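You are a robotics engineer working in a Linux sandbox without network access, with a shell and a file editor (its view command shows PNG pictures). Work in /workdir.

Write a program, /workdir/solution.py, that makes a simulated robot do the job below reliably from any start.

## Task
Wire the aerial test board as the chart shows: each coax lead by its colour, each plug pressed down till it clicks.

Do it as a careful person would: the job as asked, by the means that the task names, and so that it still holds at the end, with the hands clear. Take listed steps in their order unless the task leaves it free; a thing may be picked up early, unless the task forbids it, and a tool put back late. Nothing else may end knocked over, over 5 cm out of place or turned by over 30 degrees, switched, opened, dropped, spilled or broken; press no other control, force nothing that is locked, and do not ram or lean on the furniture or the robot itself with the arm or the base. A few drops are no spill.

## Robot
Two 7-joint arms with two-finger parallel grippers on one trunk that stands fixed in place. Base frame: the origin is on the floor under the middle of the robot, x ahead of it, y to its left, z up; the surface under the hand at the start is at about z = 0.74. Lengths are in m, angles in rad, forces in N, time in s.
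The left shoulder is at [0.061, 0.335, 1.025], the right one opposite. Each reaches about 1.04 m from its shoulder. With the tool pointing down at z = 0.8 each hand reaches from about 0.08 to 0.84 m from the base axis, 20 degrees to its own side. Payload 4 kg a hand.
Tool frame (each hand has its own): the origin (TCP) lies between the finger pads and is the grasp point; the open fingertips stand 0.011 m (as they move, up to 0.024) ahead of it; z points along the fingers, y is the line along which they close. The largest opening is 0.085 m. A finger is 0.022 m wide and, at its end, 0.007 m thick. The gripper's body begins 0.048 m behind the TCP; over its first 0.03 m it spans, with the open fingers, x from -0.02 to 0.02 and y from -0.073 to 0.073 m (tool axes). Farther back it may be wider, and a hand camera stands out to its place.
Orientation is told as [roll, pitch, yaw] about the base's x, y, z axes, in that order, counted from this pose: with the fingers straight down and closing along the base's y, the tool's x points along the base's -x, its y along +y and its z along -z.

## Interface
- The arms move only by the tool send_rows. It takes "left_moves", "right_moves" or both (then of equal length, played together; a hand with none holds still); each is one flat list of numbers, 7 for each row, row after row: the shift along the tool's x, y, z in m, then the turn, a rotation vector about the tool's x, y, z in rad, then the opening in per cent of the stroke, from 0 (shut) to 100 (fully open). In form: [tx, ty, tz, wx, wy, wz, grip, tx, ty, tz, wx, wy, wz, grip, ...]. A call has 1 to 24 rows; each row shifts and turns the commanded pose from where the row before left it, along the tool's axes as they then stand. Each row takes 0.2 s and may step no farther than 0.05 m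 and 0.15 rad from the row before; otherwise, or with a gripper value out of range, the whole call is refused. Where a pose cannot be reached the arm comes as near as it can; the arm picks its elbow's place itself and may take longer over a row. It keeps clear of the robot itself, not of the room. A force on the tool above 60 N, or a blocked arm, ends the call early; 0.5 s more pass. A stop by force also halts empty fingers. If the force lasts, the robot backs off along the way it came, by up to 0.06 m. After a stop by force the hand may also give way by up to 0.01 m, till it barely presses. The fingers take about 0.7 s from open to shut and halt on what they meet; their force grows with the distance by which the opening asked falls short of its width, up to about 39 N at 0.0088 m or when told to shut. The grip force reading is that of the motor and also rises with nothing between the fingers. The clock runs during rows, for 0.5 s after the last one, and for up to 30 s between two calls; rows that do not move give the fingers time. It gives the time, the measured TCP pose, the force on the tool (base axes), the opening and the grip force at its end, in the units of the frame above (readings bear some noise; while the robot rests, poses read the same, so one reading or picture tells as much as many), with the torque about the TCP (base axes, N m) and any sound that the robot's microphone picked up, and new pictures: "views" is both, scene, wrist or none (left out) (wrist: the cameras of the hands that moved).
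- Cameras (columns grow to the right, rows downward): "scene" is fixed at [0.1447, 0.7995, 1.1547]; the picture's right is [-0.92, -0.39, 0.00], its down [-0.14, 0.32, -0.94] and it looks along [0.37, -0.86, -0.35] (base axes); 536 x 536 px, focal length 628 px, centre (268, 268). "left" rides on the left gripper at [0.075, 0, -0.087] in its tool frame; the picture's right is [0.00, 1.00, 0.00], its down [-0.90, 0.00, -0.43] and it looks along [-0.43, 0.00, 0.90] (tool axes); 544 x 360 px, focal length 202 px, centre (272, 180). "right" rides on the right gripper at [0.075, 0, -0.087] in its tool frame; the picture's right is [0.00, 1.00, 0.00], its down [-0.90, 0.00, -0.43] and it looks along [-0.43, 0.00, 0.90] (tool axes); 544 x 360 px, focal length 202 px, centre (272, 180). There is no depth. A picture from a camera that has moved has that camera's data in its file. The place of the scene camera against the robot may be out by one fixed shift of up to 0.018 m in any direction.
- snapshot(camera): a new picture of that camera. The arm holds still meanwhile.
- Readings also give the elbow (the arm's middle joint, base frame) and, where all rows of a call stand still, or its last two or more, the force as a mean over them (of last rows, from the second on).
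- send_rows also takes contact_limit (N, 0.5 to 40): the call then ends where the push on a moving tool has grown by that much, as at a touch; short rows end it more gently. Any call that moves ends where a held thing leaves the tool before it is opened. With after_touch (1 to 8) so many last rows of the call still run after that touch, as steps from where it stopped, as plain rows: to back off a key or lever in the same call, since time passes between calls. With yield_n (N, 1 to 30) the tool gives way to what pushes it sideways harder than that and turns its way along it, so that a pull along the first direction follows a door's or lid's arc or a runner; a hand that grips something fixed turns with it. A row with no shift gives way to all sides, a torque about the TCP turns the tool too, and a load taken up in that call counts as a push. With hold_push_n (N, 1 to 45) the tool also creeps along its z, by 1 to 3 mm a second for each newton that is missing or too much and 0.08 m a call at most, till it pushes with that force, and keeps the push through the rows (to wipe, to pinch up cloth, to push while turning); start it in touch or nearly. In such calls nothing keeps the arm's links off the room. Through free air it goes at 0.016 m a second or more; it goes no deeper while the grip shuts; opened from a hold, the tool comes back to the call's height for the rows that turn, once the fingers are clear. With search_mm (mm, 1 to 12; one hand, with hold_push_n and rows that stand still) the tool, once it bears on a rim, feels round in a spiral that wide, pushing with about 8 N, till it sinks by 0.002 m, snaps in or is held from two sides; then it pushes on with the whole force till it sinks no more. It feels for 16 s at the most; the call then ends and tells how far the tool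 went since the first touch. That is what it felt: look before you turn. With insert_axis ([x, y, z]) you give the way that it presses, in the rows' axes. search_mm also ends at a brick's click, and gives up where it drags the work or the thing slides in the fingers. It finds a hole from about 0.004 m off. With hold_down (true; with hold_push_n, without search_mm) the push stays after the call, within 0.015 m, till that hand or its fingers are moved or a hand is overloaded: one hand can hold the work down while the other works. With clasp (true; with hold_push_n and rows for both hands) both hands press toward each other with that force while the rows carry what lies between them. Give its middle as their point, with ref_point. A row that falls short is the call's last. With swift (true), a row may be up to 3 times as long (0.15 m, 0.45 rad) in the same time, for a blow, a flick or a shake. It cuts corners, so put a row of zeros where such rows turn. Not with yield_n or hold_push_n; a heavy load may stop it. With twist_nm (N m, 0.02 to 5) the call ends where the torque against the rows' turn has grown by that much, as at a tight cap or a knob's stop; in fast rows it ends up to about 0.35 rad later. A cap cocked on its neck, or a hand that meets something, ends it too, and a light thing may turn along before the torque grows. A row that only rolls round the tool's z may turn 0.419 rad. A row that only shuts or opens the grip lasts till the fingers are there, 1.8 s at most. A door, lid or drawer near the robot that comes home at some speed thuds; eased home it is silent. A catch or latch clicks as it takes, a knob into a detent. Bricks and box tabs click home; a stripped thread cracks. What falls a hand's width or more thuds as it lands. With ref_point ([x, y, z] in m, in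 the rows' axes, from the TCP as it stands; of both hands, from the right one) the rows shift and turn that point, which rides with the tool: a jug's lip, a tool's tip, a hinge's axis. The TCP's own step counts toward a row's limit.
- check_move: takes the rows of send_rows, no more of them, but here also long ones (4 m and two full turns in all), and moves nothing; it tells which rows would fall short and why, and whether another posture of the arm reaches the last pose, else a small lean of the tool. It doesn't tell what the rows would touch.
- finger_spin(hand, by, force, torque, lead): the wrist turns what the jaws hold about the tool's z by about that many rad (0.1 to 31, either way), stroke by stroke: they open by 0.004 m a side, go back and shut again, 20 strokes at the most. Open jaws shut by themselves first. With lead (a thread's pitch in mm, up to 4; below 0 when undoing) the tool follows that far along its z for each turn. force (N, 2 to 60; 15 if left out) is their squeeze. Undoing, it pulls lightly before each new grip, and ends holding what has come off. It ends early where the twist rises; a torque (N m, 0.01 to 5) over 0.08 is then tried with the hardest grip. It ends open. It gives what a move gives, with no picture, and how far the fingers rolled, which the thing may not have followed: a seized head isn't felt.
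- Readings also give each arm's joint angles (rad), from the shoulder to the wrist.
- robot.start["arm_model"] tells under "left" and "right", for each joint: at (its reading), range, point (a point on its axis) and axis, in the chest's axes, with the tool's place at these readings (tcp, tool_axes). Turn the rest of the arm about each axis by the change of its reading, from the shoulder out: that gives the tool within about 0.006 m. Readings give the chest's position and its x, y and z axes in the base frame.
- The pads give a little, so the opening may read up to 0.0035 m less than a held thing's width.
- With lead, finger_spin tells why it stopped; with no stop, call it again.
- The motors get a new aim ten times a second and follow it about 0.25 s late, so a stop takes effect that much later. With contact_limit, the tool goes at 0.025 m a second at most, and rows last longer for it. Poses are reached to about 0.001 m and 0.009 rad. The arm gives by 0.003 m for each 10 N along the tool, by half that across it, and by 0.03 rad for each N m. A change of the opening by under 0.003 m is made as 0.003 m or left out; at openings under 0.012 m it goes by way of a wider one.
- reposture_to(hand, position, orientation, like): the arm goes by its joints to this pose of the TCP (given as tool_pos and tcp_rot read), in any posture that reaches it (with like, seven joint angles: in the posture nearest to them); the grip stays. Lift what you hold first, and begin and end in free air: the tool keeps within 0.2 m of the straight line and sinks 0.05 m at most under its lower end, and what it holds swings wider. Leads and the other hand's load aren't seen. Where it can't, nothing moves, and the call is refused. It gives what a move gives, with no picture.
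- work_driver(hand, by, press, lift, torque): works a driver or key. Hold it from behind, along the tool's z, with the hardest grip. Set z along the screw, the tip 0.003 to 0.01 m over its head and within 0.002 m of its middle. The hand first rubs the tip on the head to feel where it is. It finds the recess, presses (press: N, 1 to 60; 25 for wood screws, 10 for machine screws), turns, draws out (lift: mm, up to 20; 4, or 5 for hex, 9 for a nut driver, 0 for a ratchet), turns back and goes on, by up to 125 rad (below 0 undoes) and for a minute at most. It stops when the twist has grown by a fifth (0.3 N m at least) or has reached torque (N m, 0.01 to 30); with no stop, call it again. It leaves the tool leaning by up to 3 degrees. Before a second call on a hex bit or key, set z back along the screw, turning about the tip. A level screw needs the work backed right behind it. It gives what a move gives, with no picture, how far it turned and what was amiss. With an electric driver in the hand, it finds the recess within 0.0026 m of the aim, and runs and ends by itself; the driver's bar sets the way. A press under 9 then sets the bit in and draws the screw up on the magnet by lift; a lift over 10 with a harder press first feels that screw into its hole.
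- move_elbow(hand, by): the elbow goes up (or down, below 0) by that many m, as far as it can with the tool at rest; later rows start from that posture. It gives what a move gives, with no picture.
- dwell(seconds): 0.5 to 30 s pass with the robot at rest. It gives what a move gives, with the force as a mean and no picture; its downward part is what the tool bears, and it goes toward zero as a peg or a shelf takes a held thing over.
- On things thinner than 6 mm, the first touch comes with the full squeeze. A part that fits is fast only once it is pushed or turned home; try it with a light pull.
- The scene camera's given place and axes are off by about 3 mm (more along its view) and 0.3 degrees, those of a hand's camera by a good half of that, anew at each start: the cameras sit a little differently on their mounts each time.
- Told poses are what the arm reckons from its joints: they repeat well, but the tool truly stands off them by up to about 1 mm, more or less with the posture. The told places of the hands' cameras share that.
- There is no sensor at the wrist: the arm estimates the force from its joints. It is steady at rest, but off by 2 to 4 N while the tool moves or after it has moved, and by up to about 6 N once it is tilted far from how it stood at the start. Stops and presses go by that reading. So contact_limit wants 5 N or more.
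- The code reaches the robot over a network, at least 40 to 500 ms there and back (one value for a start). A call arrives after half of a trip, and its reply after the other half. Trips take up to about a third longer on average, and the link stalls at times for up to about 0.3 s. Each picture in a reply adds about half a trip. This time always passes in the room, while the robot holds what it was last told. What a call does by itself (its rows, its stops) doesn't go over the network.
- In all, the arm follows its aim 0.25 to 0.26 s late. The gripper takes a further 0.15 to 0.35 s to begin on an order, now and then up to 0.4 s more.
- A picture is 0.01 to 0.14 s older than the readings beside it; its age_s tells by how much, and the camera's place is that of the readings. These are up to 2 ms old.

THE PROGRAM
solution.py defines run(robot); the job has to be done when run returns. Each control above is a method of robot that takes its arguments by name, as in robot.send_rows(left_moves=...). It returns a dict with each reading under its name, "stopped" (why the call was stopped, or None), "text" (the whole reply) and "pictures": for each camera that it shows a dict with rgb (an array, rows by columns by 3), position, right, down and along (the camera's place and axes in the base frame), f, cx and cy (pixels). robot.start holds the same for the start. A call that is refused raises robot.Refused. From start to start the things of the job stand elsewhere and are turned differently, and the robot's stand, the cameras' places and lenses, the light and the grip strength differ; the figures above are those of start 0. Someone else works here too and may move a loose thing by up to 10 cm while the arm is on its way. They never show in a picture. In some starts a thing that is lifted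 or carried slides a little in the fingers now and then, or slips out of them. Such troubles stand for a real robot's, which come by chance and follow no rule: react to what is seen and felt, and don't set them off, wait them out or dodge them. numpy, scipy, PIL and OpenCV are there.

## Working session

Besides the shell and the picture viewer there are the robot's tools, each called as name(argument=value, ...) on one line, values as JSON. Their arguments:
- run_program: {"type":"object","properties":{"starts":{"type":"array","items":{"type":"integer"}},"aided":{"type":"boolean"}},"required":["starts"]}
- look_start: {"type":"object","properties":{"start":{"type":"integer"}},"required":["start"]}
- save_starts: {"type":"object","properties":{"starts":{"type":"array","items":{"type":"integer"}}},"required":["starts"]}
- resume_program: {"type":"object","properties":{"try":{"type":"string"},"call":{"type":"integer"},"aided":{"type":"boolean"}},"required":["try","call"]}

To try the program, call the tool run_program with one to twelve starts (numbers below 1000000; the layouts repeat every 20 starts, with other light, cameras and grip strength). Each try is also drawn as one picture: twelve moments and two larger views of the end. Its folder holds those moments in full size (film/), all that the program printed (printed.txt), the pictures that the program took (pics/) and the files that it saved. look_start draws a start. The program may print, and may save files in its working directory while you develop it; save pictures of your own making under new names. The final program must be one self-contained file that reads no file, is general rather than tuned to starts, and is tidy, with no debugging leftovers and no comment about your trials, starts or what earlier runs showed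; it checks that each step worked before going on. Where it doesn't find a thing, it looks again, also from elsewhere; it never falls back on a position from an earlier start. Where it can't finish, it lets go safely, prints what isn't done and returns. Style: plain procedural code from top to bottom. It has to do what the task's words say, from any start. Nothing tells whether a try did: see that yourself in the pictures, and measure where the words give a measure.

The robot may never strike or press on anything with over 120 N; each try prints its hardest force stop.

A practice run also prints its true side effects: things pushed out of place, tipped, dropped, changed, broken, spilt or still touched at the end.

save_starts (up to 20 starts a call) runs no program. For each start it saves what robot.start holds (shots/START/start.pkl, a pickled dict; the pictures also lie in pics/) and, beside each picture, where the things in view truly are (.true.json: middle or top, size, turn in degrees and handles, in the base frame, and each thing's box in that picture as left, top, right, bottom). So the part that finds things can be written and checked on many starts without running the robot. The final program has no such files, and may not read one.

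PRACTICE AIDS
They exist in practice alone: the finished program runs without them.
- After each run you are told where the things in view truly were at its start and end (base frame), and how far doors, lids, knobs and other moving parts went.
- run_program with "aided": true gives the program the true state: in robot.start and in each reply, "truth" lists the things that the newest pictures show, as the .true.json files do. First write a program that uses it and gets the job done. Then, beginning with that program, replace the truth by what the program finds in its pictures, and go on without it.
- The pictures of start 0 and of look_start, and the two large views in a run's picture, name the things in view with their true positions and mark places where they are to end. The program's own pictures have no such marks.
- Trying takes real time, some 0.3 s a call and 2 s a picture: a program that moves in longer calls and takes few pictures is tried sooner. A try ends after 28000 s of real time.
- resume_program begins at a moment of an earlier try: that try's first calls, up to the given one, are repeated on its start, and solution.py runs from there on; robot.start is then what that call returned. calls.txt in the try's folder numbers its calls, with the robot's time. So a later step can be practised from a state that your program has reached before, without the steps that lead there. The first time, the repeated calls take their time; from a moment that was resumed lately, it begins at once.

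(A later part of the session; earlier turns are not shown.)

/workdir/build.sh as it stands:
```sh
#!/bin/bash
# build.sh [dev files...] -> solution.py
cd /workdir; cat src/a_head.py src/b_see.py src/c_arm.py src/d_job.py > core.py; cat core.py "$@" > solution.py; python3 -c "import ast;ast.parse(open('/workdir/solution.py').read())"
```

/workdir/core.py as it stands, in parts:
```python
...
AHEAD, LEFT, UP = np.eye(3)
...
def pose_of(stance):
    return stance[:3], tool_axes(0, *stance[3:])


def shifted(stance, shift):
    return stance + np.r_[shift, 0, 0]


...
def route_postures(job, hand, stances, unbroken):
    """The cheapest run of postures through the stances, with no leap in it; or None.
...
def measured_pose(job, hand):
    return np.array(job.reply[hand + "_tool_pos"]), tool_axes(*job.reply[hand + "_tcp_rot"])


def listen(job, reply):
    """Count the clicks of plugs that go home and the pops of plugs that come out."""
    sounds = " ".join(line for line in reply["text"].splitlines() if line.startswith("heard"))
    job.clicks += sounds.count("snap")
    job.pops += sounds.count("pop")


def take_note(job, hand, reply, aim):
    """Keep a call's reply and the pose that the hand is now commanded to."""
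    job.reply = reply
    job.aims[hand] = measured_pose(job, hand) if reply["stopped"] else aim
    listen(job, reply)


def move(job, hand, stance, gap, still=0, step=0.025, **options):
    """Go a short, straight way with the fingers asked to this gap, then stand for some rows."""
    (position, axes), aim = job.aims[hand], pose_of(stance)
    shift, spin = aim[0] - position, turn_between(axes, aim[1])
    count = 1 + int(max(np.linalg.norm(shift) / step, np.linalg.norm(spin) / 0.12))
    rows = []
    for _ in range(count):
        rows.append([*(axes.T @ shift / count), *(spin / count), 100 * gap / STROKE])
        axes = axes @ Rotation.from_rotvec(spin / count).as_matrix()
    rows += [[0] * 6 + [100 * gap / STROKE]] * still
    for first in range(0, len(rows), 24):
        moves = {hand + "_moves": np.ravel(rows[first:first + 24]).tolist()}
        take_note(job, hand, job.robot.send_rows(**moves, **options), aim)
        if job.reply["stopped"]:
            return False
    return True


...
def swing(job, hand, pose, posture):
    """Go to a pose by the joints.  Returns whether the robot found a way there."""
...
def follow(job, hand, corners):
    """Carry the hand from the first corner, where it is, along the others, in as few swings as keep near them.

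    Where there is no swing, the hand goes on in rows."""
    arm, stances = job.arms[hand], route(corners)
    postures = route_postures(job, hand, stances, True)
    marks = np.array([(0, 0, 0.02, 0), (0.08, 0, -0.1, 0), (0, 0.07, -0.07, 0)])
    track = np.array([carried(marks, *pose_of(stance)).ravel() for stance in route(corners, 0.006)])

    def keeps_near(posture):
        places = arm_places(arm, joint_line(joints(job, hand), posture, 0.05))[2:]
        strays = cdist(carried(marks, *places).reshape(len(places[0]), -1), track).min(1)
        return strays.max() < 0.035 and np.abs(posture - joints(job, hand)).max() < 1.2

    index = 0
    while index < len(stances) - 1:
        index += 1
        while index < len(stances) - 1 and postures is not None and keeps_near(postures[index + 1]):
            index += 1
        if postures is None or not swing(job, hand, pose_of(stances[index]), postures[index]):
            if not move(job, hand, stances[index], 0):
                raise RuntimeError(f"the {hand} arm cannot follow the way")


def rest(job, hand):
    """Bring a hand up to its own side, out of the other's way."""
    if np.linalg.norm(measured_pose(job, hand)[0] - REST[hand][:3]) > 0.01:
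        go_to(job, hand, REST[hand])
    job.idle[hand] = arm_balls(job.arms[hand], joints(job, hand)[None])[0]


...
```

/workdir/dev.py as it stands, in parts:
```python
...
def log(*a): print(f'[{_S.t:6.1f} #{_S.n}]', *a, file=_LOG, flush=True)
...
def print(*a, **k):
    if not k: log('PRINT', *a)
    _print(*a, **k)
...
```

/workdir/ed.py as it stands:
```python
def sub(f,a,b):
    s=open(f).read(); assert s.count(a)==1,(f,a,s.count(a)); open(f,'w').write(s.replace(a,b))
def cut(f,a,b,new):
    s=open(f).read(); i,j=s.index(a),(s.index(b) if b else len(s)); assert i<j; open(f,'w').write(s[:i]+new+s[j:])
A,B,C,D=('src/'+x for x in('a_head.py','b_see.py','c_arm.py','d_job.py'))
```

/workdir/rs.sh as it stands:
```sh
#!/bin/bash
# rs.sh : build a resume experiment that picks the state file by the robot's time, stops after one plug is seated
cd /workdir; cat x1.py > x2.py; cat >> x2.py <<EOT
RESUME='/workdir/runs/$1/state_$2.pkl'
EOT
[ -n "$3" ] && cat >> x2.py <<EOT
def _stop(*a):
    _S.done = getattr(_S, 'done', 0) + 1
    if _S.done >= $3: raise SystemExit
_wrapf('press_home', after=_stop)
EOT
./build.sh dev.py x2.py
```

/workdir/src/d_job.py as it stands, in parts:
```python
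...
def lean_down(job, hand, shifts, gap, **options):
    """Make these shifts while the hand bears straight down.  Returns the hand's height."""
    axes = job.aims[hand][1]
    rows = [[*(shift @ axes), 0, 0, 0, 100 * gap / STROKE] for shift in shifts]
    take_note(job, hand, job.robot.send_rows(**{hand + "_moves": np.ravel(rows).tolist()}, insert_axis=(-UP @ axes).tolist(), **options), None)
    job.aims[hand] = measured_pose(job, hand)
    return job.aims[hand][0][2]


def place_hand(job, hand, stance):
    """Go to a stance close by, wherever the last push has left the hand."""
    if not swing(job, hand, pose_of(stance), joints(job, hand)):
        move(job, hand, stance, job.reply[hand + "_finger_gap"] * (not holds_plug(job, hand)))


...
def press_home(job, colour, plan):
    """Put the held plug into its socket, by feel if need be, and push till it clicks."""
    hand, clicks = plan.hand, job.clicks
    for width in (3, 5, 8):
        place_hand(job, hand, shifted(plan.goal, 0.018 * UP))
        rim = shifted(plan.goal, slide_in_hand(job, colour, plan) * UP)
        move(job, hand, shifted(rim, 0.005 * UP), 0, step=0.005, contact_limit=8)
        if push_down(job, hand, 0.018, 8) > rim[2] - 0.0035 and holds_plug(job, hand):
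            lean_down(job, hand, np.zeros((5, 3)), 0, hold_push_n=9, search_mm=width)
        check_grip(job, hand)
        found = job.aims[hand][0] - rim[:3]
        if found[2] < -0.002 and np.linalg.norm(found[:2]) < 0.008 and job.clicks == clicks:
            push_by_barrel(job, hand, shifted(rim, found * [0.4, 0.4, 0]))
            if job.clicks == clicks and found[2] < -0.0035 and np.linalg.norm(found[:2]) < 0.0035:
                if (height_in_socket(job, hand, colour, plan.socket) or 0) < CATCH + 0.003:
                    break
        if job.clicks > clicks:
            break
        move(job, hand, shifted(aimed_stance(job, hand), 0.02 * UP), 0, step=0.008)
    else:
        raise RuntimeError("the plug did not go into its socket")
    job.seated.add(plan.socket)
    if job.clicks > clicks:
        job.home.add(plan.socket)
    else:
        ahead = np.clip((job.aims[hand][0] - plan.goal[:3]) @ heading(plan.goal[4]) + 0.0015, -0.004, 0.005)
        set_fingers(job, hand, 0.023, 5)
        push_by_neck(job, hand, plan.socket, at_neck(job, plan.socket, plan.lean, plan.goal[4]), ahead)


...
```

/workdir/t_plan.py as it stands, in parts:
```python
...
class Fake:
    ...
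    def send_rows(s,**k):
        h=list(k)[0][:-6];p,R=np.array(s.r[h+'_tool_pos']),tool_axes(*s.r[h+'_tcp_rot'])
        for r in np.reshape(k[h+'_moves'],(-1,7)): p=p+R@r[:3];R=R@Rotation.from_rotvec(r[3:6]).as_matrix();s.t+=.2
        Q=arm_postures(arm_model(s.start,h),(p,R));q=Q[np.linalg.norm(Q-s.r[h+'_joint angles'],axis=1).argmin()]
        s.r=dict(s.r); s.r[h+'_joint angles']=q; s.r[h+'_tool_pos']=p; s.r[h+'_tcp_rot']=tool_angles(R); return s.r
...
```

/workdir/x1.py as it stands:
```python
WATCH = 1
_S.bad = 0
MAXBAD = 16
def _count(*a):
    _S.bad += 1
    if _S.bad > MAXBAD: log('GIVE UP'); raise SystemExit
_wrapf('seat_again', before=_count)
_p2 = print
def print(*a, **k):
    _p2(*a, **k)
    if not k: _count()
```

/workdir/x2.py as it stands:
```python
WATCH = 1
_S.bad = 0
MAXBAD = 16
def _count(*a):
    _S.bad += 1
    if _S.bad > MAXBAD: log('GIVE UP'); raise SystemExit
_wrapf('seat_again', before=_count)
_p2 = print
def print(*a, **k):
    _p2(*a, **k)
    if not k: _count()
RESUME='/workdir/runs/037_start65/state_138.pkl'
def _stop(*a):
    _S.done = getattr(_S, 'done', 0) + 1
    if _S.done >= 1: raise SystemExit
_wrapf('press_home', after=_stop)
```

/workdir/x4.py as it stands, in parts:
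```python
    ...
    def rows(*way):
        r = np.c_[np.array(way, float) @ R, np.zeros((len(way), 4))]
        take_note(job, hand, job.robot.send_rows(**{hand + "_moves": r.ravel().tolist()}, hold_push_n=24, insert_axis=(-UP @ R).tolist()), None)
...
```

```bash
cd /workdir && cat > e3.py <<'EOF'
from ed import *
sub(C,'''    """Keep a call's reply and the pose that the hand is now commanded to."""
    job.reply = reply
    job.aims[hand] = measured_pose(job, hand) if reply["stopped"] else aim
    listen(job, reply)
''','''    """Keep a call's reply and the pose that the hand is now commanded to.  Returns whether it got to its aim."""
    job.reply = reply
    listen(job, reply)
    arrived = aim is not None and not reply["stopped"] and np.linalg.norm(measured_pose(job, hand)[0] - aim[0]) < 0.012
    job.aims[hand] = aim if arrived else measured_pose(job, hand)
    return arrived
''')
sub(C,'''    """Go a short, straight way with the fingers asked to this gap, then stand for some rows."""''','''    """Go a short, straight way with the fingers asked to this gap, then stand for some rows.  Returns whether the hand got there."""''')
sub(C,'''    for first in range(0, len(rows), 24):
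        moves = {hand + "_moves": np.ravel(rows[first:first + 24]).tolist()}
        take_note(job, hand, job.robot.send_rows(**moves, **options), aim)
        if job.reply["stopped"]:
            return False
    return True
''','''    for first in range(0, len(rows), 24):
        moves = {hand + "_moves": np.ravel(rows[first:first + 24]).tolist()}
        arrived = take_note(job, hand, job.robot.send_rows(**moves, **options), aim)
        if job.reply["stopped"]:
            break
    return arrived
''')
cut(C,'    index = 0\n    while index < len(stances) - 1:','def rest(','''    while len(stances) > 1:
        far = 1
        while far < len(stances) - 1 and postures is not None and keeps_near(postures[far + 1]):
            far += 1
        if postures is not None and swing(job, hand, pose_of(stances[far]), postures[far]):
            stances, postures = stances[far:], postures[far:]
        elif far > 1 and swing(job, hand, pose_of(stances[1]), postures[1]):
            stances, postures = stances[1:], postures[1:]
        elif move(job, hand, stances[1], 0):
            stances = stances[1:]
            postures = route_postures(job, hand, stances, True)
        else:
            raise RuntimeError(f"the {hand} arm cannot follow the way")


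''')
sub(D,'''insert_axis=(-UP @ axes).tolist(), **options), None)
    job.aims[hand] = measured_pose(job, hand)
''','''insert_axis=(-UP @ axes).tolist(), **options), None)
''')
sub(D,'''        place_hand(job, hand, shifted(plan.goal, 0.018 * UP))
''','''        place_hand(job, hand, shifted(plan.goal, 0.018 * UP))
        if np.linalg.norm((measured_pose(job, hand)[0] - plan.goal[:3])[:2]) > 0.004:
            raise RuntimeError(f"the {hand} arm does not reach the socket")
''')
EOF
python3 e3.py; ./rs.sh 037_start68 160 1
```

```text
(no output)
```

resume_program(try="037_start68", call=160, aided=true)

```text
start 68: the program ran to its end; ended at 411 s after 38 calls; force stops 0; side effects: none; picture: runs/041_start68/film.png
truly, at the start (base frame, m): yellow coax lead middle [0.467, 0.393, 0.743]; yellow coax plug middle [0.365, 0.386, 0.747], turned -74.0 degrees; yellow coax plug middle [0.378, 0.344, 0.747], turned -74.0 degrees; green coax lead middle [0.348, 0.232, 0.743]; green coax plug middle [0.246, 0.237, 0.747], turned -80.0 degrees; green coax plug middle [0.253, 0.194, 0.747], turned -80.0 degrees; red coax lead middle [0.518, 0.466, 0.743]; red coax plug middle [0.422, 0.503, 0.747], turned -98.0 degrees; red coax plug middle [0.416, 0.459, 0.747], turned -98.0 degrees; blue coax lead middle [0.351, -0.277, 0.743]; blue coax plug middle [0.254, -0.247, 0.747], turned -95.0 degrees; blue coax plug middle [0.25, -0.291, 0.747], turned -95.0 degrees; purple coax lead middle [0.444, -0.289, 0.744]; purple coax plug middle [0.355, -0.241, 0.747], turned -103.0 degrees; purple coax plug middle [0.342, -0.285, 0.748], turned -106.0 degrees; wiring chart middle [0.743, 0.142, 0.873], turned -92.0 degrees
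truly, at the end (base frame, m): yellow coax lead middle [0.568, 0.194, 0.83]; yellow coax plug middle [0.507, 0.274, 0.754], turned -140.0 degrees; yellow coax plug middle [0.5, 0.145, 0.812], turned -61.0 degrees; green coax lead middle [0.348, 0.232, 0.743]; green coax plug middle [0.246, 0.237, 0.747], turned -80.0 degrees; green coax plug middle [0.253, 0.194, 0.747], turned -80.0 degrees; red coax lead middle [0.518, 0.467, 0.743]; red coax plug middle [0.422, 0.503, 0.747], turned -98.0 degrees; red coax plug middle [0.417, 0.466, 0.748], turned -102.0 degrees; blue coax lead middle [0.441, -0.053, 0.88]; blue coax plug middle [0.37, -0.089, 0.794], turned -125.0 degrees; blue coax plug middle [0.5, 0.008, 0.812], turned -140.0 degrees; purple coax lead middle [0.42, -0.063, 0.867]; purple coax plug middle [0.37, -0.135, 0.794], turned -133.0 degrees; purple coax plug middle [0.5, -0.043, 0.812], turned 66.0 degrees; wiring chart middle [0.743, 0.142, 0.873], turned -92.0 degrees
```

```bash
cd /workdir && awk '{ if (match($0,/#[0-9]+\]/)) n=substr($0,RSTART+1,RLENGTH-2)+0; if (n>=165 && n<=230) print }' runs/041_start68/log.txt | grep -E "Q \[|PLAN|REF|PRINT" | sed -E 's/F \[[^]]*\]//; s/ +/ /g; s/left hand out.*Q/OUT Q/' | cut -c1-170
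```

```text
[ 351.1 #165] repo l [0.4145, 0.295, 0.9128] [ 0. -0. 0.] gap 0.0852 G 0.1 Q [ 2.28 -0.92 1.5 2.03 0.95 1.35 2.02]
[ 351.1 #166] PLAN left source OUT tilt 0 cost 1.4 lean 45 gyaw 16 yaw 30 gap 0.032 land [0.4498 0.3845] plug [0.3791 0.3444 0.7475] sense 0 bend 90 top [0.5007 0.1448]
[ 357.3 #167] repo l [0.3926, 0.348, 0.9255] [ 0. 45. 16.] gap 0.0852 G 0.0 Q [ 2.43 -1.04 2.04 1.45 0.41 1.82 2.39]
[ 358.9 #168] send l [0.3817, 0.3863, 0.8463] [-0. 45. 16.] gap 0.0852 G 0.1 Q [ 2.37 -1.15 2.11 1.51 0.54 1.7 2.45]
[ 360.9 #170] send l [0.4037, 0.31, 0.8463] [ 0. 45. 16.] gap 0.0852 G 0.0 Q [ 2.52 -1.17 2.1 1.47 0.48 1.66 2.34]
[ 363.1 #172] send l [0.3914, 0.3483, 0.8359] [-0. 45. 16.] gap 0.0316 G 0.1 Q [ 2.44 -1.18 2.12 1.5 0.52 1.66 2.4 ]
[ 364.2 #173] send l [0.3915, 0.3485, 0.7857] [-0. 45. 16.] gap 0.0316 G 0.0 Q [ 2.46 -1.26 2.16 1.5 0.58 1.59 2.4 ]
[ 365.8 #174] send l [0.3919, 0.3478, 0.7663] [-0. 45. 16.] gap 0.0316 G 0.0 Q [ 2.46 -1.3 2.17 1.5 0.6 1.57 2.4 ]
[ 368.4 #175] send l [0.3918, 0.3478, 0.7664] [-0. 45. 16.] gap 0.0148 G 23.9 Q [ 2.46 -1.3 2.17 1.5 0.6 1.57 2.4 ]
[ 370.3 #176] send l [0.3915, 0.3483, 0.8065] [-0. 45. 16.] gap 0.0148 G 23.9 Q [ 2.45 -1.23 2.14 1.51 0.56 1.62 2.4 ]
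[ 371.9 #178] repo l [0.3904, 0.3485, 0.8343] [-0. 41. 17.] gap 0.0148 G 24.0 Q [ 2.42 -1.13 2.11 1.57 0.53 1.59 2.38]
[ 373.1 #179] repo l [0.3889, 0.3473, 0.8611] [ 0. 37. 17.] gap 0.0148 G 23.0 Q [ 2.39 -1.05 2.06 1.62 0.53 1.56 2.36]
[ 375.2 #180] repo l [0.383, 0.3462, 0.9997] [ 0. 17. 17.] gap 0.0148 G 24.0 Q [ 2.15 -0.64 1.75 1.73 0.44 1.54 2.35]
[ 377.0 #181] repo l [0.3793, 0.3448, 1.0824] [-0. 4. 17.] gap 0.0148 G 23.6 Q [ 1.84 -0.31 1.59 1.69 0.27 1.51 2.57]
[ 377.0 #181] REFUSED reposture_to it found no way there; nothing moved [0.394 0.301 1.085] [ 1.15 0.14 1.21 1.67 -0.14 1.42 2.7 ]
[ 378.8 #182] repo l [0.378, 0.3445, 1.1102] [-0. -0. 17.] gap 0.0148 G 23.8 dq0.22 Q [ 1.62 -0.26 1.38 1.67 0.26 1.52 2.59]
[ 381.0 #183] repo l [0.3944, 0.3004, 1.0848] [ 0. 0. 30.] gap 0.0148 G 23.9 Q [ 1.12 0.07 1.13 1.7 -0.07 1.42 2.64]
[ 383.4 #184] repo l [0.4226, 0.2902, 0.9622] [ 0. -0. 30.] gap 0.0148 G 23.9 Q [ 0.58 0.24 0.59 1.9 -0.15 1.03 2.69]
[ 385.3 #185] repo l [0.4679, 0.2518, 0.8892] [ 0. -8. 30.] gap 0.0148 G 23.7 Q [ 0.62 0.41 0.49 1.96 -0.16 0.72 2.56]
[ 389.4 #186] repo l [0.478, 0.1828, 0.8868] [ -0. -30. 30.] gap 0.0148 G 23.9 Q [1. 0.45 0.45 2.09 0.62 0.49 1.48]
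[ 391.7 #187] repo l [0.4847, 0.1357, 0.8859] [ 0. -45. 30.] gap 0.0148 G 24.0 Q [1.37 0.64 0.65 2.07 0.87 0.53 1.01]
[ 393.0 #188] repo l [0.4847, 0.1361, 0.8543] [ -0. -45. 30.] gap 0.0148 G 23.7 Q [1.36 0.73 0.65 2.09 0.93 0.45 0.89]
[ 394.9 #190] send l [0.4849, 0.1356, 0.8422] [ -0. -45. 30.] gap 0.0148 G 23.8 Q [1.36 0.76 0.66 2.09 0.94 0.42 0.86]
[ 398.0 #191] send l [0.4849, 0.135, 0.8316] [ -0. -45. 30.] gap 0.0148 G 24.1 stopped in row 11 (left hand): the force on the tool changed by as much as was asked; the c
[ 399.0 #192] repo l [0.4841, 0.1349, 0.8318] [ -0. -45. 30.] gap 0.0148 G 23.6 Q [1.36 0.79 0.64 2.09 0.99 0.42 0.78]
[ 403.0 #193] send l [0.4834, 0.1342, 0.8175] [ -0. -46. 30.] gap 0.0148 G 23.6 heard: snap Q [1.38 0.84 0.66 2.09 1. 0.38 0.73]
[ 405.5 #194] send l [0.4834, 0.1342, 0.8175] [ -0. -46. 30.] gap 0.0316 G 0.1 Q [1.38 0.84 0.66 2.09 1.01 0.38 0.73]
[ 406.9 #195] send l [0.4559, 0.1179, 0.8414] [ -0. -45. 30.] gap 0.0316 G 0.1 Q [1.4 0.74 0.58 2.09 0.93 0.51 0.8 ]
[ 408.6 #196] send l [0.4323, 0.1041, 0.929] [ 0. -45. 30.] gap 0.0316 G 0.0 Q [1.43 0.51 0.49 2.03 0.82 0.8 1. ]
[ 410.8 #197] send l [0.4325, 0.1042, 0.9288] [ 0. -45. 30.] gap 0.0852 G 0.0 Q [1.43 0.51 0.49 2.03 0.82 0.8 1. ]
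```

```bash
cd /workdir && cat > t_tilt.py <<'EOF'
import re,glob,sys,numpy as np
rows=[]
for run in sorted(sum([glob.glob(f'runs/{r}_start*') for r in sys.argv[1:]],[])):
    L=open(run+'/log.txt').read()
    for seg in L.split('=== SEAT')[1:]:
        if 'SHOVED' in seg: continue
        p=re.findall(r'PLAN (\w+) (.+?) tilt (\S+) cost \S+ lean (\S+) gyaw (\S+) yaw (\S+) gap \S+ land (\S+)',seg)
        ih=re.findall(r'#(\d+)\] INHAND off \[(.*?)\] dip (\S+) want (\S+)',seg)
        if not p or len(ih)<2 or 'SLIDE' not in seg: continue
        p=p[-1];G=re.findall(r'gap 0.01[45]\d* G (\S+)',seg)
        o0,o1=np.array(ih[0][1].split(),float),np.array(ih[1][1].split(),float)
        out='OK' if re.search('PRESSED off.*\] *\n',seg) else 'BAD'
        rows.append((run[5:],ih[1][0],p[1],int(p[3]),p[6]!='None',float(G[0]),o0,float(ih[0][2])-float(ih[0][3]),o1,float(ih[1][2]),seg.count('FEEL_'),'ROCK' in seg,out))
print(len(rows))
for r in rows:
    if r[9]<86 or r[10]>1 or r[-1]=='BAD' or r[11]: print(*r)
for first in (1,0):
  for lean in (45,38,31):
    R=[r for r in rows if r[3]==lean and r[4]==first]
    d=np.array([r[9] for r in R]);print('first' if first else 'second',lean,len(R),'dip mean %.1f <86: %d'%(d.mean(),(d<86).sum()),'feel %.2f'%np.mean([r[10]>0 for r in R]),'bad',sum(r[-1]=='BAD' for r in R), 'off',np.mean([r[8] for r in R],0).round(1),np.std([r[8] for r in R],0).round(1))
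EOF
python3 t_tilt.py 029 033 036 037
```

```text
512
029_start24 155 meter A 45 False 24.0 [-1.4  0.3  0.6] 1.0 [-1.8 -0.6  0.1] 89.0 1 True OK
029_start24 335 amplifier IN 45 True 23.8 [-0.6  0.3 -0.1] 0.0 [-0.5  0.2  1. ] 87.0 1 True BAD
029_start25 47 splitter OUT 2 31 True 34.1 [ 0.1 -0.8  0.4] 0.0 [-0.2 -0.7 -3.1] 81.0 3 True BAD
029_start25 356 splitter IN 38 False 34.1 [-1.2 -0.3 -0.5] 2.0 [-0.7 -0.1 -0.3] 87.0 1 False BAD
029_start27 209 source OUT 45 True 40.8 [-1.2 -0.2  0.3] 0.0 [ 0.2 -0.  -0.2] 85.0 0 False OK
029_start31 79 meter B 45 False 34.9 [-1.  -0.5  0.5] 2.0 [0.3 0.1 0.3] 89.0 1 True OK
029_start31 368 splitter IN 38 False 34.8 [-1.1  0.  -0.5] 4.0 [-0.5  0.1 -1.2] 87.0 0 True OK
029_start31 446 earth block OUT 38 False 34.6 [-1.9 -0.3  0.9] 4.0 [-2.1  0.2 -0.1] 87.0 1 True OK
029_start32 357 earth block OUT 38 False 43.6 [-0.6  0.6 -0.5] 6.0 [-0.8  0.6 -0.4] 85.0 1 False OK
029_start34 290 splitter IN 38 False 44.8 [-0.1  0.4  4.4] -6.0 [-0.1  0.5  4.8] 83.0 0 True BAD
029_start35 48 splitter OUT 2 38 True 33.1 [-1.6 -0.2 -1.6] 0.0 [-1.1  0.3 -1.2] 89.0 1 True OK
029_start35 268 amplifier OUT 45 True 33.3 [-1.6  0.5 -0.2] 0.0 [-1.4 -0.5  0. ] 85.0 0 False OK
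029_start37 49 splitter OUT 2 38 True 44.4 [-0.6  0.1  0.6] 0.0 [0.7 0.6 0.2] 85.0 1 False OK
029_start37 191 source OUT 45 True 45.1 [0.3 0.3 1.1] 0.0 [-0.9  1.8  1.9] 89.0 1 True OK
029_start37 235 earth block IN 45 False 44.9 [-0.9  0.3  1.1] 0.0 [0.8 0.8 0.7] 89.0 0 True BAD
029_start37 323 source OUT 45 True 44.9 [ 1.1 -0.2 -0.3] -1.0 [ 0.9  0.6 -0.2] 87.0 1 True OK
029_start37 468 amplifier IN 31 True 44.8 [ 0.  -0.9  0.8] 0.0 [ 2.2  0.6 -4. ] 84.0 1 False OK
029_start37 506 earth block OUT 38 False 44.8 [-0.1 -0.   0.4] 3.0 [1.1 0.4 0.4] 87.0 1 True OK
029_start38 184 meter A 45 False 41.2 [ 0.8 -0.8 -0.7] 5.0 [ 1.4  0.7 -0.6] 85.0 0 True OK
029_start38 298 amplifier OUT 45 True 40.9 [-0.8 -0.1 -0.6] 0.0 [-0.3 -0.2 -1.5] 89.0 1 True OK
033_start40 253 meter B 45 False 25.2 [-0.3 -0.1 -0.1] -6.0 [-0.9 -0.8 -0.1] 84.0 1 False OK
033_start42 236 earth block IN 38 False 33.6 [-1.7 -0.2 -0.6] -8.0 [-1.1  0.  -0.6] 81.0 1 False OK
033_start48 191 source OUT 45 True 41.2 [-0.   0.2  0.8] 0.0 [ 0.1 -0.7  1.9] 84.0 1 False OK
033_start53 443 earth block OUT 38 False 24.9 [-1.1 -0.2 -2.7] -10.0 [-1.6  0.1 -3.7] 79.0 1 False OK
033_start53 594 earth block OUT 45 False 24.8 [ 4.  -2.   5.9] 0.0 [ 4.1 -2.7  6.5] 79.0 2 False BAD
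033_start53 802 earth block OUT 45 True 24.8 [-2.3 -0.2  1.6] -7.0 [-1.8 -1.   1.4] 81.0 0 False OK
033_start54 297 splitter IN 38 False 25.6 [-0.8  0.1  3.6] -4.0 [-0.1  1.5  3.8] 85.0 0 True OK
033_start56 84 meter B 45 False 38.4 [-0.2  0.3 -1.2] 5.0 [-0.3  0.1 -1.8] 85.0 0 False OK
033_start56 220 earth block IN 38 False 39.0 [-1.3 -0.9 -1. ] 6.0 [ 0.1  0.4 -1.4] 84.0 1 False OK
033_start56 261 amplifier OUT 38 True 38.7 [-0.3 -1.  -0.1] 0.0 [-0.3 -0.2 -0.6] 84.0 1 False OK
033_start56 360 amplifier IN 38 True 38.9 [-0.  -0.6 -0.2] 0.0 [-0.6  0.2  0.7] 83.0 1 False OK
036_start57 456 earth block OUT 38 False 34.8 [ 0.6 -0.3 -0.3] 5.0 [ 0.9  0.1 -0.6] 85.0 1 False OK
036_start60 289 splitter OUT 2 45 True 42.7 [-1.2  0.4 -0.7] -3.0 [-0.9  0.1 -0.7] 82.0 1 False OK
036_start62 267 amplifier OUT 45 True 28.5 [-1.9 -0.8 -0.9] 0.0 [-0.4  0.5 -1.2] 88.0 1 False BAD
036_start62 533 splitter IN 31 False 28.3 [-0.4 -0.9 -0.8] -4.0 [ 1.   0.5 -0.2] 85.0 2 True OK
036_start62 595 amplifier IN 31 True 29.1 [-1.9 -0.3 -0.1] 0.0 [ 1.3  0.6 -0.2] 88.0 1 True BAD
036_start62 761 amplifier IN 38 True 28.7 [ 0.3 -0.2 -1.5] 6.0 [ 1.7  0.6 -1. ] 85.0 0 False OK
036_start62 877 earth block OUT 38 False 29.1 [ 0.3  0.  -1.7] 7.0 [ 1.1  0.3 -1.4] 83.0 0 False OK
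036_start64 302 amplifier OUT 45 True 25.7 [-0.4 -0.3  0.5] 0.0 [-0.7  0.1  0.6] 85.0 0 False OK
036_start67 168 meter B 45 False 22.6 [-1.5  0.5 -1.5] 5.0 [-2.   0.1 -1.3] 85.0 2 False OK
036_start67 249 meter A 38 False 22.3 [-1.3 -0.4 -1.5] 6.0 [-2.1 -0.5 -0.7] 84.0 1 False OK
036_start67 873 source OUT 45 True 22.7 [-0.4 -0.3  1.1] -2.0 [-13.4  17.4   4.2] 57.0 0 False OK
036_start71 574 amplifier IN 38 True 34.9 [ 0.   0.4 -0.3] 0.0 [-0.6 -0.2  0.2] 85.0 0 False OK
036_start71 610 earth block OUT 31 False 34.9 [-1.   0.   0.1] 4.0 [-1.   0.3 -0.2] 87.0 1 True OK
036_start72 224 meter A 45 False 40.9 [-1.4  0.2 -0.7] 4.0 [-1.8 -0.2 -0.6] 86.0 3 False OK
036_start72 429 amplifier IN 45 True 40.8 [ 0.1 -0.9 -0.2] 0.0 [0.3 0.  0.3] 84.0 0 False OK
036_start73 449 earth block IN 38 False 41.0 [-1.  -0.1 -2.4] 8.0 [-1.2 -0.4 -1.3] 82.0 1 True OK
036_start73 652 earth block OUT 31 False 40.2 [-0.8 -0.4 -0.9] 5.0 [ 0.2 -0.7 -1.3] 85.0 0 False OK
037_start66 118 splitter OUT 1 38 True 26.6 [-1.1  0.1 -0.4] 0.0 [ 0.2  0.8 -0.7] 84.0 1 False OK
037_start68 194 source OUT 45 True 24.1 [ 0.7 -0.8 -0. ] 0.0 [-0.3  0.7  0.7] 82.0 3 False BAD
037_start75 148 splitter OUT 2 45 True 29.8 [ 1.1 -0.7 -2.8] 9.0 [ 1.1  0.7 -1.8] 82.0 0 True OK
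037_start75 203 meter B 45 False 29.3 [-4.8 -1.4  3.3] -8.0 [-4.1  0.   2.8] 81.0 1 True BAD
037_start78 199 source OUT 45 True 31.9 [-0.7  0.1 -0.8] 0.0 [-0.5 -0.2 -1.2] 83.0 1 True BAD
037_start80 246 earth block IN 38 False 21.1 [-1.   0.4 -1. ] 1.0 [-0.6  0.3 -0.6] 84.0 1 False OK
037_start80 353 amplifier IN 31 True 20.6 [ 0.5 -0.   0.2] 0.0 [ 0.5  0.3 -1.3] 83.0 1 True BAD
037_start80 454 earth block OUT 31 False 20.7 [-1.4  0.1 -1.3] 5.0 [-1.7 -0.4 -0.8] 85.0 0 True OK
037_start82 244 earth block IN 38 False 25.7 [-0.7  0.2  0.5] 0.0 [-0.7 -0.   0.6] 83.0 1 False OK
037_start87 390 earth block IN 31 False 37.1 [-1.4  0.6  1.6] 5.0 [-1.3  0.7  0.6] 85.0 1 False OK
037_start87 495 amplifier IN 31 True 36.9 [-2.  -0.3 -1.2] 0.0 [ 0.5 -0.3 -3.4] 85.0 3 False BAD
037_start87 669 amplifier IN 38 True 36.8 [-1.4 -0.7  1.9] -7.0 [-1.3 -0.9  1.6] 82.0 0 False OK
037_start91 44 splitter OUT 2 38 True 22.5 [-0.1  0.1 -0.3] 0.0 [-0.   0.8 -1.4] 84.0 1 False OK
037_start93 206 meter A 45 False 31.3 [ 0.2 -1.6 -1.8] 5.0 [ 0.1  1.4 -1.7] 85.0 0 False OK
first 45 118 dip mean 88.0 <86: 11 feel 0.19 bad 4 off [-0.7  0.2 -0.1] [1.4 1.7 0.9]
first 38 116 dip mean 88.5 <86: 8 feel 0.19 bad 0 off [-0.8  0.1 -0.6] [0.8 0.5 0.7]
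first 31 47 dip mean 88.4 <86: 4 feel 0.19 bad 4 off [-0.4  0.1 -0.3] [0.8 0.5 1.1]
second 45 141 dip mean 87.7 <86: 7 feel 0.33 bad 3 off [-0.7  0.  -0.4] [1.  0.5 1. ]
second 38 77 dip mean 86.9 <86: 12 feel 0.36 bad 2 off [-0.5  0.  -0.2] [0.9 0.5 1.2]
second 31 13 dip mean 87.5 <86: 4 feel 0.38 bad 0 off [-0.5  0.1 -0.1] [0.8 0.6 0.8]/workdir/t_tilt.py:12: SyntaxWarning: invalid escape sequence '\]'
  out='OK' if re.search('PRESSED off.*\] *\n',seg) else 'BAD'
```

```bash
cd /workdir && cat build.sh && wc -l src/*.py dev.py && cat src/a_head.py && cat dev.py
```

```text
#!/bin/bash
# build.sh [dev files...] -> solution.py
cd /workdir; cat src/a_head.py src/b_see.py src/c_arm.py src/d_job.py > core.py; cat core.py "$@" > solution.py; python3 -c "import ast;ast.parse(open('/workdir/solution.py').read())"
  166 src/a_head.py
  338 src/b_see.py
  340 src/c_arm.py
  716 src/d_job.py
   92 dev.py
 1652 total
"""Wire the aerial test board as its chart shows.

The hand cameras find the board, the chart and the plugs.  A plug that lies flat is taken
with the hand leaning over its cord, so that a quarter turn of the wrist stands it upright.
The first plug of a lead goes in while the second is laid on a free part of the table, from
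where it is fetched in turn.  A plug counts as home only when its click has been heard.

Lengths are in m and angles in rad.  A pose is a pair: position, matrix of the tool's axes.
A stance is a pose without roll, as an array: x, y, z, pitch, yaw.  A posture is seven joint
angles.  A step that does not work raises RuntimeError, and the lead is then tried afresh.
"""
from itertools import product
from types import SimpleNamespace

import cv2
import numpy as np
from scipy.optimize import least_squares, linear_sum_assignment
from scipy.spatial.distance import cdist
from scipy.spatial.transform import Rotation

HANDS = ("left", "right")
AHEAD, LEFT, UP = np.eye(3)
TABLE, CEILING = 0.74, 1.6

# The board in its own frame: u runs back from the front row of sockets, v to the left of its
# middle, and heights count from the table.
SOCKETS = {
    "amplifier IN": (0.0, 0.149, 0.044), "amplifier OUT": (0.0, 0.103, 0.044),
    "earth block IN": (0.0, 0.045, 0.036), "earth block OUT": (0.0, -0.001, 0.036),
    "splitter IN": (0.0, -0.0575, 0.040), "splitter OUT 1": (0.0, -0.1035, 0.040),
    "splitter OUT 2": (0.0, -0.1495, 0.040), "source OUT": (0.13, 0.130, 0.058),
    "meter A": (0.13, -0.0075, 0.058), "meter B": (0.13, -0.0575, 0.058),
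}
BOXES = {  # u from, u to, v from, v to, height
    "plate": (-0.06, 0.19, -0.185, 0.185, 0.012), "source": (0.09, 0.17, 0.05, 0.16, 0.050),
    "meter": (0.09, 0.17, -0.159, 0.02, 0.050), "amplifier": (-0.032, 0.032, 0.082, 0.17, 0.036),
    "earth block": (-0.032, 0.032, -0.017, 0.062, 0.028), "splitter": (-0.032, 0.032, -0.17, -0.037, 0.032),
}
BOARD_PATCHES = (  # colour, u from, u to, v from, v to, height
    ("orange", 0.093, 0.167, -0.085, 0.017, 0.05), ("orange", 0.093, 0.099, -0.156, -0.09, 0.05),
    ("azure", 0.093, 0.167, 0.053, 0.157, 0.05), ("wood", 0.05, 0.075, -0.18, 0.18, 0.012),
    ("wood", -0.057, -0.045, -0.18, 0.18, 0.012), ("plain", -0.09, -0.066, -0.18, 0.18, 0.0),
    ("plain", -0.028, 0.028, -0.165, -0.04, 0.032), ("plain", -0.028, 0.028, 0.085, 0.165, 0.036),
)
# The bench that the board is screwed to, in the board's frame.
FRONT_EDGE, BACK_WALL, RIGHT_WALL, LEFT_EDGE = -0.171, 0.5, -0.585, 0.65

# The chart: s runs up the leaning sheet and w to the left of its middle.
CHART_LEAN, CHART_LENGTH, CHART_HALF_WIDTH = np.radians(30), 0.308, 0.212
CHART_PATCHES = (  # colour, s from, s to, w from, w to
    ("orange", 0.173, 0.232, -0.169, 0.018), ("azure", 0.173, 0.232, 0.058, 0.171),
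    ("plain", 0.24, 0.265, -0.2, 0.2), ("plain", 0.045, 0.062, -0.2, 0.2),
    ("plain", 0.17, 0.235, 0.025, 0.051), ("plain", 0.17, 0.235, 0.178, 0.205),
    ("plain", 0.17, 0.235, -0.205, -0.176), ("plain", 0.164, 0.166, -0.17, 0.13),
)

# A plug, measured back from its tip, as (from, to, radius): the metal pin, then the coloured parts.
PLUG_PARTS = ((0, 0.010, 0.0047), (0.010, 0.037, 0.0075), (0.037, 0.0395, 0.0058), (0.0395, 0.044, 0.0043),
              (0.044, 0.049, 0.0034), (0.049, 0.056, 0.0025))
PLUG_RADIUS, PLUG_MIDDLE, PLUG_LENGTH, PIN_LENGTH = 0.0075, 0.024, 0.048, 0.010
SHOULDER = 0.016  # behind the plug's middle
NECK_HEIGHT, CATCH = 0.037, 0.005  # over its socket and over its seat, for a plug that stands in it unclicked
PUSH_OFFSETS = (-0.002, 0.0015, -0.0055)  # ahead of the hand
SWAYS = ((-0.004, 0), (0.005, 0), (0.004, 0.002), (-0.005, 0.002), (-0.004, -0.002), (0.005, -0.002))  # ahead and aside
GRIP_BACK, GRIP_DEPTH = 0.029, 0.0063  # the pads' lowest corner: behind the tip and under the axis
LEANS = np.radians([45, 38, 31])  # of the hand, from square to the plug toward its cord
SLIGHT_LEANS = np.radians([20, 8, -4])  # these serve only to move a plug to a better place
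YAWS, BEARINGS = np.radians(np.arange(-135, 136, 15)), np.radians(np.arange(0, 360, 6))
HANG_HEIGHT, HANG_AHEAD, HANG_ASIDE = 0.30, 0.09, 0.045  # a hanging plug's tip: under and ahead of the upright hand, and toward the bend
LANDING_RADIUS, RESTING_RADII = 0.245, (0.105, 0.135, 0.17)  # from the first socket: where the second plug is set down, and where the cord draws it
HOVER = 0.08  # how far before its grip the hand takes a close look at a plug
STEEP = np.radians(55)  # a plug that dips more than this is gripped from any side
TABLE_TINT = (1.065, 1.015, 0.92)  # red, green and blue of the grey table, before a camera's own cast
HUES = {"red": (-15, 17), "yellow": (41, 70), "green": (95, 165), "blue": (217, 248), "purple": (258, 330)}

# What the open fingers hide in a hand's picture: the outline's left half, in pixels.
FINGER_OUTLINE = ((0, 360), (0, 325), (60, 270), (118, 255), (148, 228), (164, 202), (209, 202),
                  (208, 248), (192, 288), (205, 303), (272, 303), (272, 360))

# The hand behind its pads, as balls in the tool frame: x, y, z, radius.
HAND_BALLS = np.array([(x, side * y, z, radius) for x, y, z, radius in (
    (0, 0.026, -0.024, 0.017), (0, 0.038, -0.046, 0.02), (0, 0.05, -0.068, 0.022), (0, 0, -0.085, 0.04),
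    (0, 0, -0.125, 0.04), (0.085, 0, -0.1, 0.023), (-0.04, 0.015, -0.103, 0.024), (0.063, 0.027, -0.161, 0.029),
    (0, 0, -0.18, 0.05), (0, 0, -0.24, 0.05), (0, 0, -0.31, 0.055)) for side in ((1, -1) if y else (1,))])
FINGER_CORNER, CAMERA = np.array([-0.011, 0.0, 0.0238]), np.array([0.075, 0.0, -0.087])
STROKE = 0.085
TRUNK_BALLS = np.array([(-0.03, 0, z, 0.05) for z in np.arange(0.78, 1.6, 0.08)]
                       + [(0.06, y, z, 0.055) for y in (0.33, -0.33) for z in np.arange(0.78, 1.04, 0.06)])
REST = {"left": np.array([0.28, 0.40, 1.17, 0, 0]), "right": np.array([0.28, -0.36, 1.17, 0, 0])}


# ---------------------------------------------------------------- geometry

def unit(vector):
    return vector / np.linalg.norm(vector, axis=-1, keepdims=True)


def heading(angle):
    return np.array([np.cos(angle), np.sin(angle), 0.0])


def bearing(vector):
    return np.arctan2(vector[1], vector[0])


def wrap(angle):
    return (angle + np.pi) % (2 * np.pi) - np.pi


def turned(axis, angle):
    """Rotation matrices about a unit axis, for one angle or an array of them."""
    return Rotation.from_rotvec(np.multiply.outer(angle, axis)).as_matrix()


def turn_between(axes, other):
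    """The rotation vector, in the first set of axes, that leads to the second."""
    return Rotation.from_matrix(axes.T @ other).as_rotvec()


def tool_axes(roll, pitch, yaw):
    return Rotation.from_euler("xyz", [roll, pitch, yaw]).as_matrix() @ np.diag([-1.0, 1.0, -1.0])


def tool_angles(axes):
    return Rotation.from_matrix(axes @ np.diag([-1.0, 1.0, -1.0])).as_euler("xyz")


def to_base(stand, points):
    """Points of a thing that stands on the table at (x, y, yaw), in the base frame."""
    return np.asarray(points) @ turned(UP, stand[2]).T + [stand[0], stand[1], TABLE]


def from_base(stand, points):
    return (np.asarray(points) - [stand[0], stand[1], TABLE]) @ turned(UP, stand[2])


def on_sheet(s, w):
    """A point of the chart's sheet in the chart's frame."""
    return np.stack([s * np.sin(CHART_LEAN), w, s * np.cos(CHART_LEAN)], -1)


def socket_top(job, name):
    return to_base(job.board, SOCKETS[name])


def seated_middle(job, name):
    return socket_top(job, name) + (PLUG_MIDDLE - PIN_LENGTH) * UP


def pose_of(stance):
    return stance[:3], tool_axes(0, *stance[3:])


def shifted(stance, shift):
    return stance + np.r_[shift, 0, 0]


def route(corners, step=0.03):
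    """Stances at even steps along the straight ways from corner to corner."""
    stances = [corners[0]]
    for start, end in zip(corners, corners[1:]):
        length = max(np.linalg.norm(end[:3] - start[:3]), 0.2 * np.linalg.norm(end[3:] - start[3:]))
        stances += list(np.linspace(start, end, 2 + int(length / step))[1:])
    return np.array(stances)




# ================================================================ DEV HOOKS
import time as _time, pickle as _pickle, traceback as _tb
np.set_printoptions(precision=4, suppress=True, linewidth=200)
_LOG = open('log.txt', 'w')
_S = SimpleNamespace(t=0, n=0, pic=0, job=None, plan=None, truth=[], t0=_time.time(), colour=None)
WATCH = False
def log(*a): print(f'[{_S.t:6.1f} #{_S.n}]', *a, file=_LOG, flush=True)
def _tp(colour):
    return [(np.array(t['centre']), t['yaw'] - 90, 90 - t['tilt']) for t in _S.truth if t['name'] == colour + ' coax plug']
def _fmt(p): return f'{p.middle} yaw {np.degrees(np.arctan2(p.axis[1], p.axis[0])):.0f} dip {-np.degrees(np.arcsin(p.axis[2])):.0f} score {p.score:.2f}'
def _err(p, colour):
    T = _tp(colour)
    if not T: return ''
    c, y, d = min(T, key=lambda t: np.linalg.norm(t[0] - p.middle))
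    return f' ERR {np.round((p.middle - c) * 1000, 1)} dyaw {np.degrees(wrap(np.arctan2(p.axis[1], p.axis[0]) - np.radians(y))):.0f} truedip {d}'
class _Proxy:
    def __init__(s, robot): s._r = robot; s.start = robot.start; s.Refused = robot.Refused
    def __getattr__(s, name):
        def call(**k):
            try: r = getattr(s._r, name)(**k)
            except s.Refused as e: log('REFUSED', name, e, np.round(k.get('position', 0), 3), np.round(k.get('like', 0), 2)); raise
            _S.n += 1; _S.t = r.get('time_s', _S.t)
            if r.get('pictures'):
                _S.truth = r.get('truth', []); _S.pic += 1
            extra = [l for l in r['text'].split('\n') if l and not l.startswith(('left_', 'right_', 'chest', 'time_s')) and 'joints allow' not in l]
            h = k.get('hand') or ('left' if 'left_moves' in k else 'right')
            if name == 'snapshot': log('   snap', k['camera'], 'pic', _S.pic, [l for l in extra if 'heard' in l])
            else:
                dq = np.abs(np.array(r[h + '_joint angles']) - k['like']).max() if 'like' in k else 0
                log('  ', name[:4], h[0], r[h + '_tool_pos'], np.degrees(r[h + '_tcp_rot']).round(), 'F', r[h + '_ft_force'], 'gap', r[h + '_finger_gap'], 'G', r[h + '_grasp_force'], f'dq{dq:.2f}' if dq > .2 else '', ' | '.join(extra)[:400], 'Q', np.round(r[h + '_joint angles'], 2))
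            return r
        return call
def _wrapf(name, before=None, after=None):
    f = globals()[name]
    def g(*a, **k):
        if before: before(*a, **k)
        r = f(*a, **k)
        if after: after(r, *a, **k)
        return r
    globals()[name] = g
def _inhand(job, hand, cam):
    cam and listen(job, job.robot.snapshot(camera=cam)); p, R = measured_pose(job, hand); plan = _S.plan
    st = grasp_stance(plan.plug, plan.lean, plan.side); want = (plan.plug.middle - st[:3]) @ pose_of(st)[1]
    for c, y, d in _tp(_S.colour):
        if np.linalg.norm(c - p) < 0.04: log('INHAND off', np.round(((c - p) @ R - want) * 1000, 1), 'dip', d, 'want %.0f' % np.degrees(plan.lean - tool_angles(R)[1]))
        else: log('OTHER', c, 'rel', (c - p) @ turned(UP, tool_angles(R)[2]), 'yaw', y, 'dip', d)
def _a_board(r, job): _S.job = job; log('BOARD', job.board, job.mounts)
_wrapf('find_board', after=_a_board)
_wrapf('fit_board', after=lambda r, *a: log('fit_board', r[0], r[2]))
_wrapf('match_chart', after=lambda r, *a: log('match_chart', r, [t for t in _S.truth if 'chart' in t['name']]))
_wrapf('find_plugs', after=lambda r, job, v, c: [log('FOUND', c, _fmt(p) + _err(p, c)) for p in r] or log('FOUND none', c, _tp(c)))
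def _b_seat(job, colour, *a):
    _S.colour = colour; _pickle.dump(({k: v for k, v in vars(job).items() if k != 'robot'}, _S.n), open(f'state_{_S.n}.pkl', 'wb')); log('=== SEAT', colour, 'real %.0f' % (_time.time() - _S.t0))
_wrapf('advance_lead', before=_b_seat)
def _a_plan(p, job, *a):
    _S.plan = p
    if not p: return log('PLAN NONE')
    log('PLAN', p.hand, p.socket, 'tilt', p.tilt, 'cost %.1f lean %.0f gyaw %.0f yaw %.0f gap %.3f' % (p.cost, *np.degrees([p.lean, p.side, p.goal[4]]), p.gap), 'land', p.landing if p.landing is None else p.landing[:2], 'plug', p.plug.middle, 'sense', p.sense, 'bend %.0f' % np.degrees(wrap(p.bend)), 'top', socket_top(job, p.socket)[:2] if p.socket else '')
_wrapf('choose_plan', after=_a_plan)
_wrapf('seat_again', before=lambda job, c, n, *a: log('AGAIN', c, n))
_wrapf('sight_plug', after=lambda r, job, c, plan: log('SIGHT', _fmt(plan.plug) + _err(plan.plug, c)))
def _a_pick(r, job, plan):
    if WATCH: _inhand(job, plan.hand, plan.hand)
_wrapf('pick_up', after=_a_pick)
def _a_swing(r, job, hand, *a):
    if WATCH > 1 and holds_plug(job, hand): _inhand(job, hand, 'scene')
_wrapf('swing', after=_a_swing)
def _a_slide(r, job, c, plan): log('SLIDE %.1f' % (r * 1000)); _inhand(job, plan.hand, None)
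_wrapf('slide_in_hand', after=_a_slide)
_wrapf('plug_shift', after=lambda r, v, c, m, a: log('shift', _S.colour, m, np.round(r, 4)))
_wrapf('lean_down', before=lambda *a, **k: 'search_mm' in k and log('FEEL_', k))
_wrapf('push_by_neck', before=lambda *a: log('ROCK_', a[2]))
_wrapf('press_again', before=lambda job, c, n, *a: log('REPRESS', n))
_wrapf('height_in_socket', after=lambda r, job, h, c, n: log('HEIGHT', r, 'true', [np.round(p[0] - seated_middle(job, n), 4) for p in _tp(c) if np.linalg.norm(p[0] - seated_middle(job, n)) < .03]))
_wrapf('press_home', after=lambda r, job, c, plan: log('PRESSED off', np.round((measured_pose(job, plan.hand)[0] - plan.goal[:3]) * 1000 + [0, 0, 10], 1), 'UNCLICKED' if plan.socket not in job.home else ''))
_wrapf('apparent_heights', after=lambda r, job: log('CHECKED', len(r), {k: round(float(v) * 1000, 1) for k, v in r.items() if v > .0015}))
_wrapf('make_room', before=lambda *a: log('MAKEROOM'))
_print = print
def print(*a, **k):
    if not k: log('PRINT', *a)
    _print(*a, **k)
_run = run
RESUME = None
def _resume(robot):
    state, _S.n = _pickle.load(open(RESUME, 'rb')); job = SimpleNamespace(robot=robot, **state); _S.job = job
    job.home = getattr(job, 'home', None) or job.seated - set(getattr(job, 'raised', ())); job.doubted = []; job.pops = job.clicks - len(job.home); job.bends = {k: v for k, v in job.bends.items() if k in HUES}; wire_board(job); [rest(job, h) for h in HANDS]; print('left', [unwired(job, c) for c in job.wiring])
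def run(robot):
    try: (_resume if RESUME else _run)(_Proxy(robot))
    except Exception: log(_tb.format_exc()); raise
    finally: log('END real %.0f' % (_time.time() - _S.t0))
```

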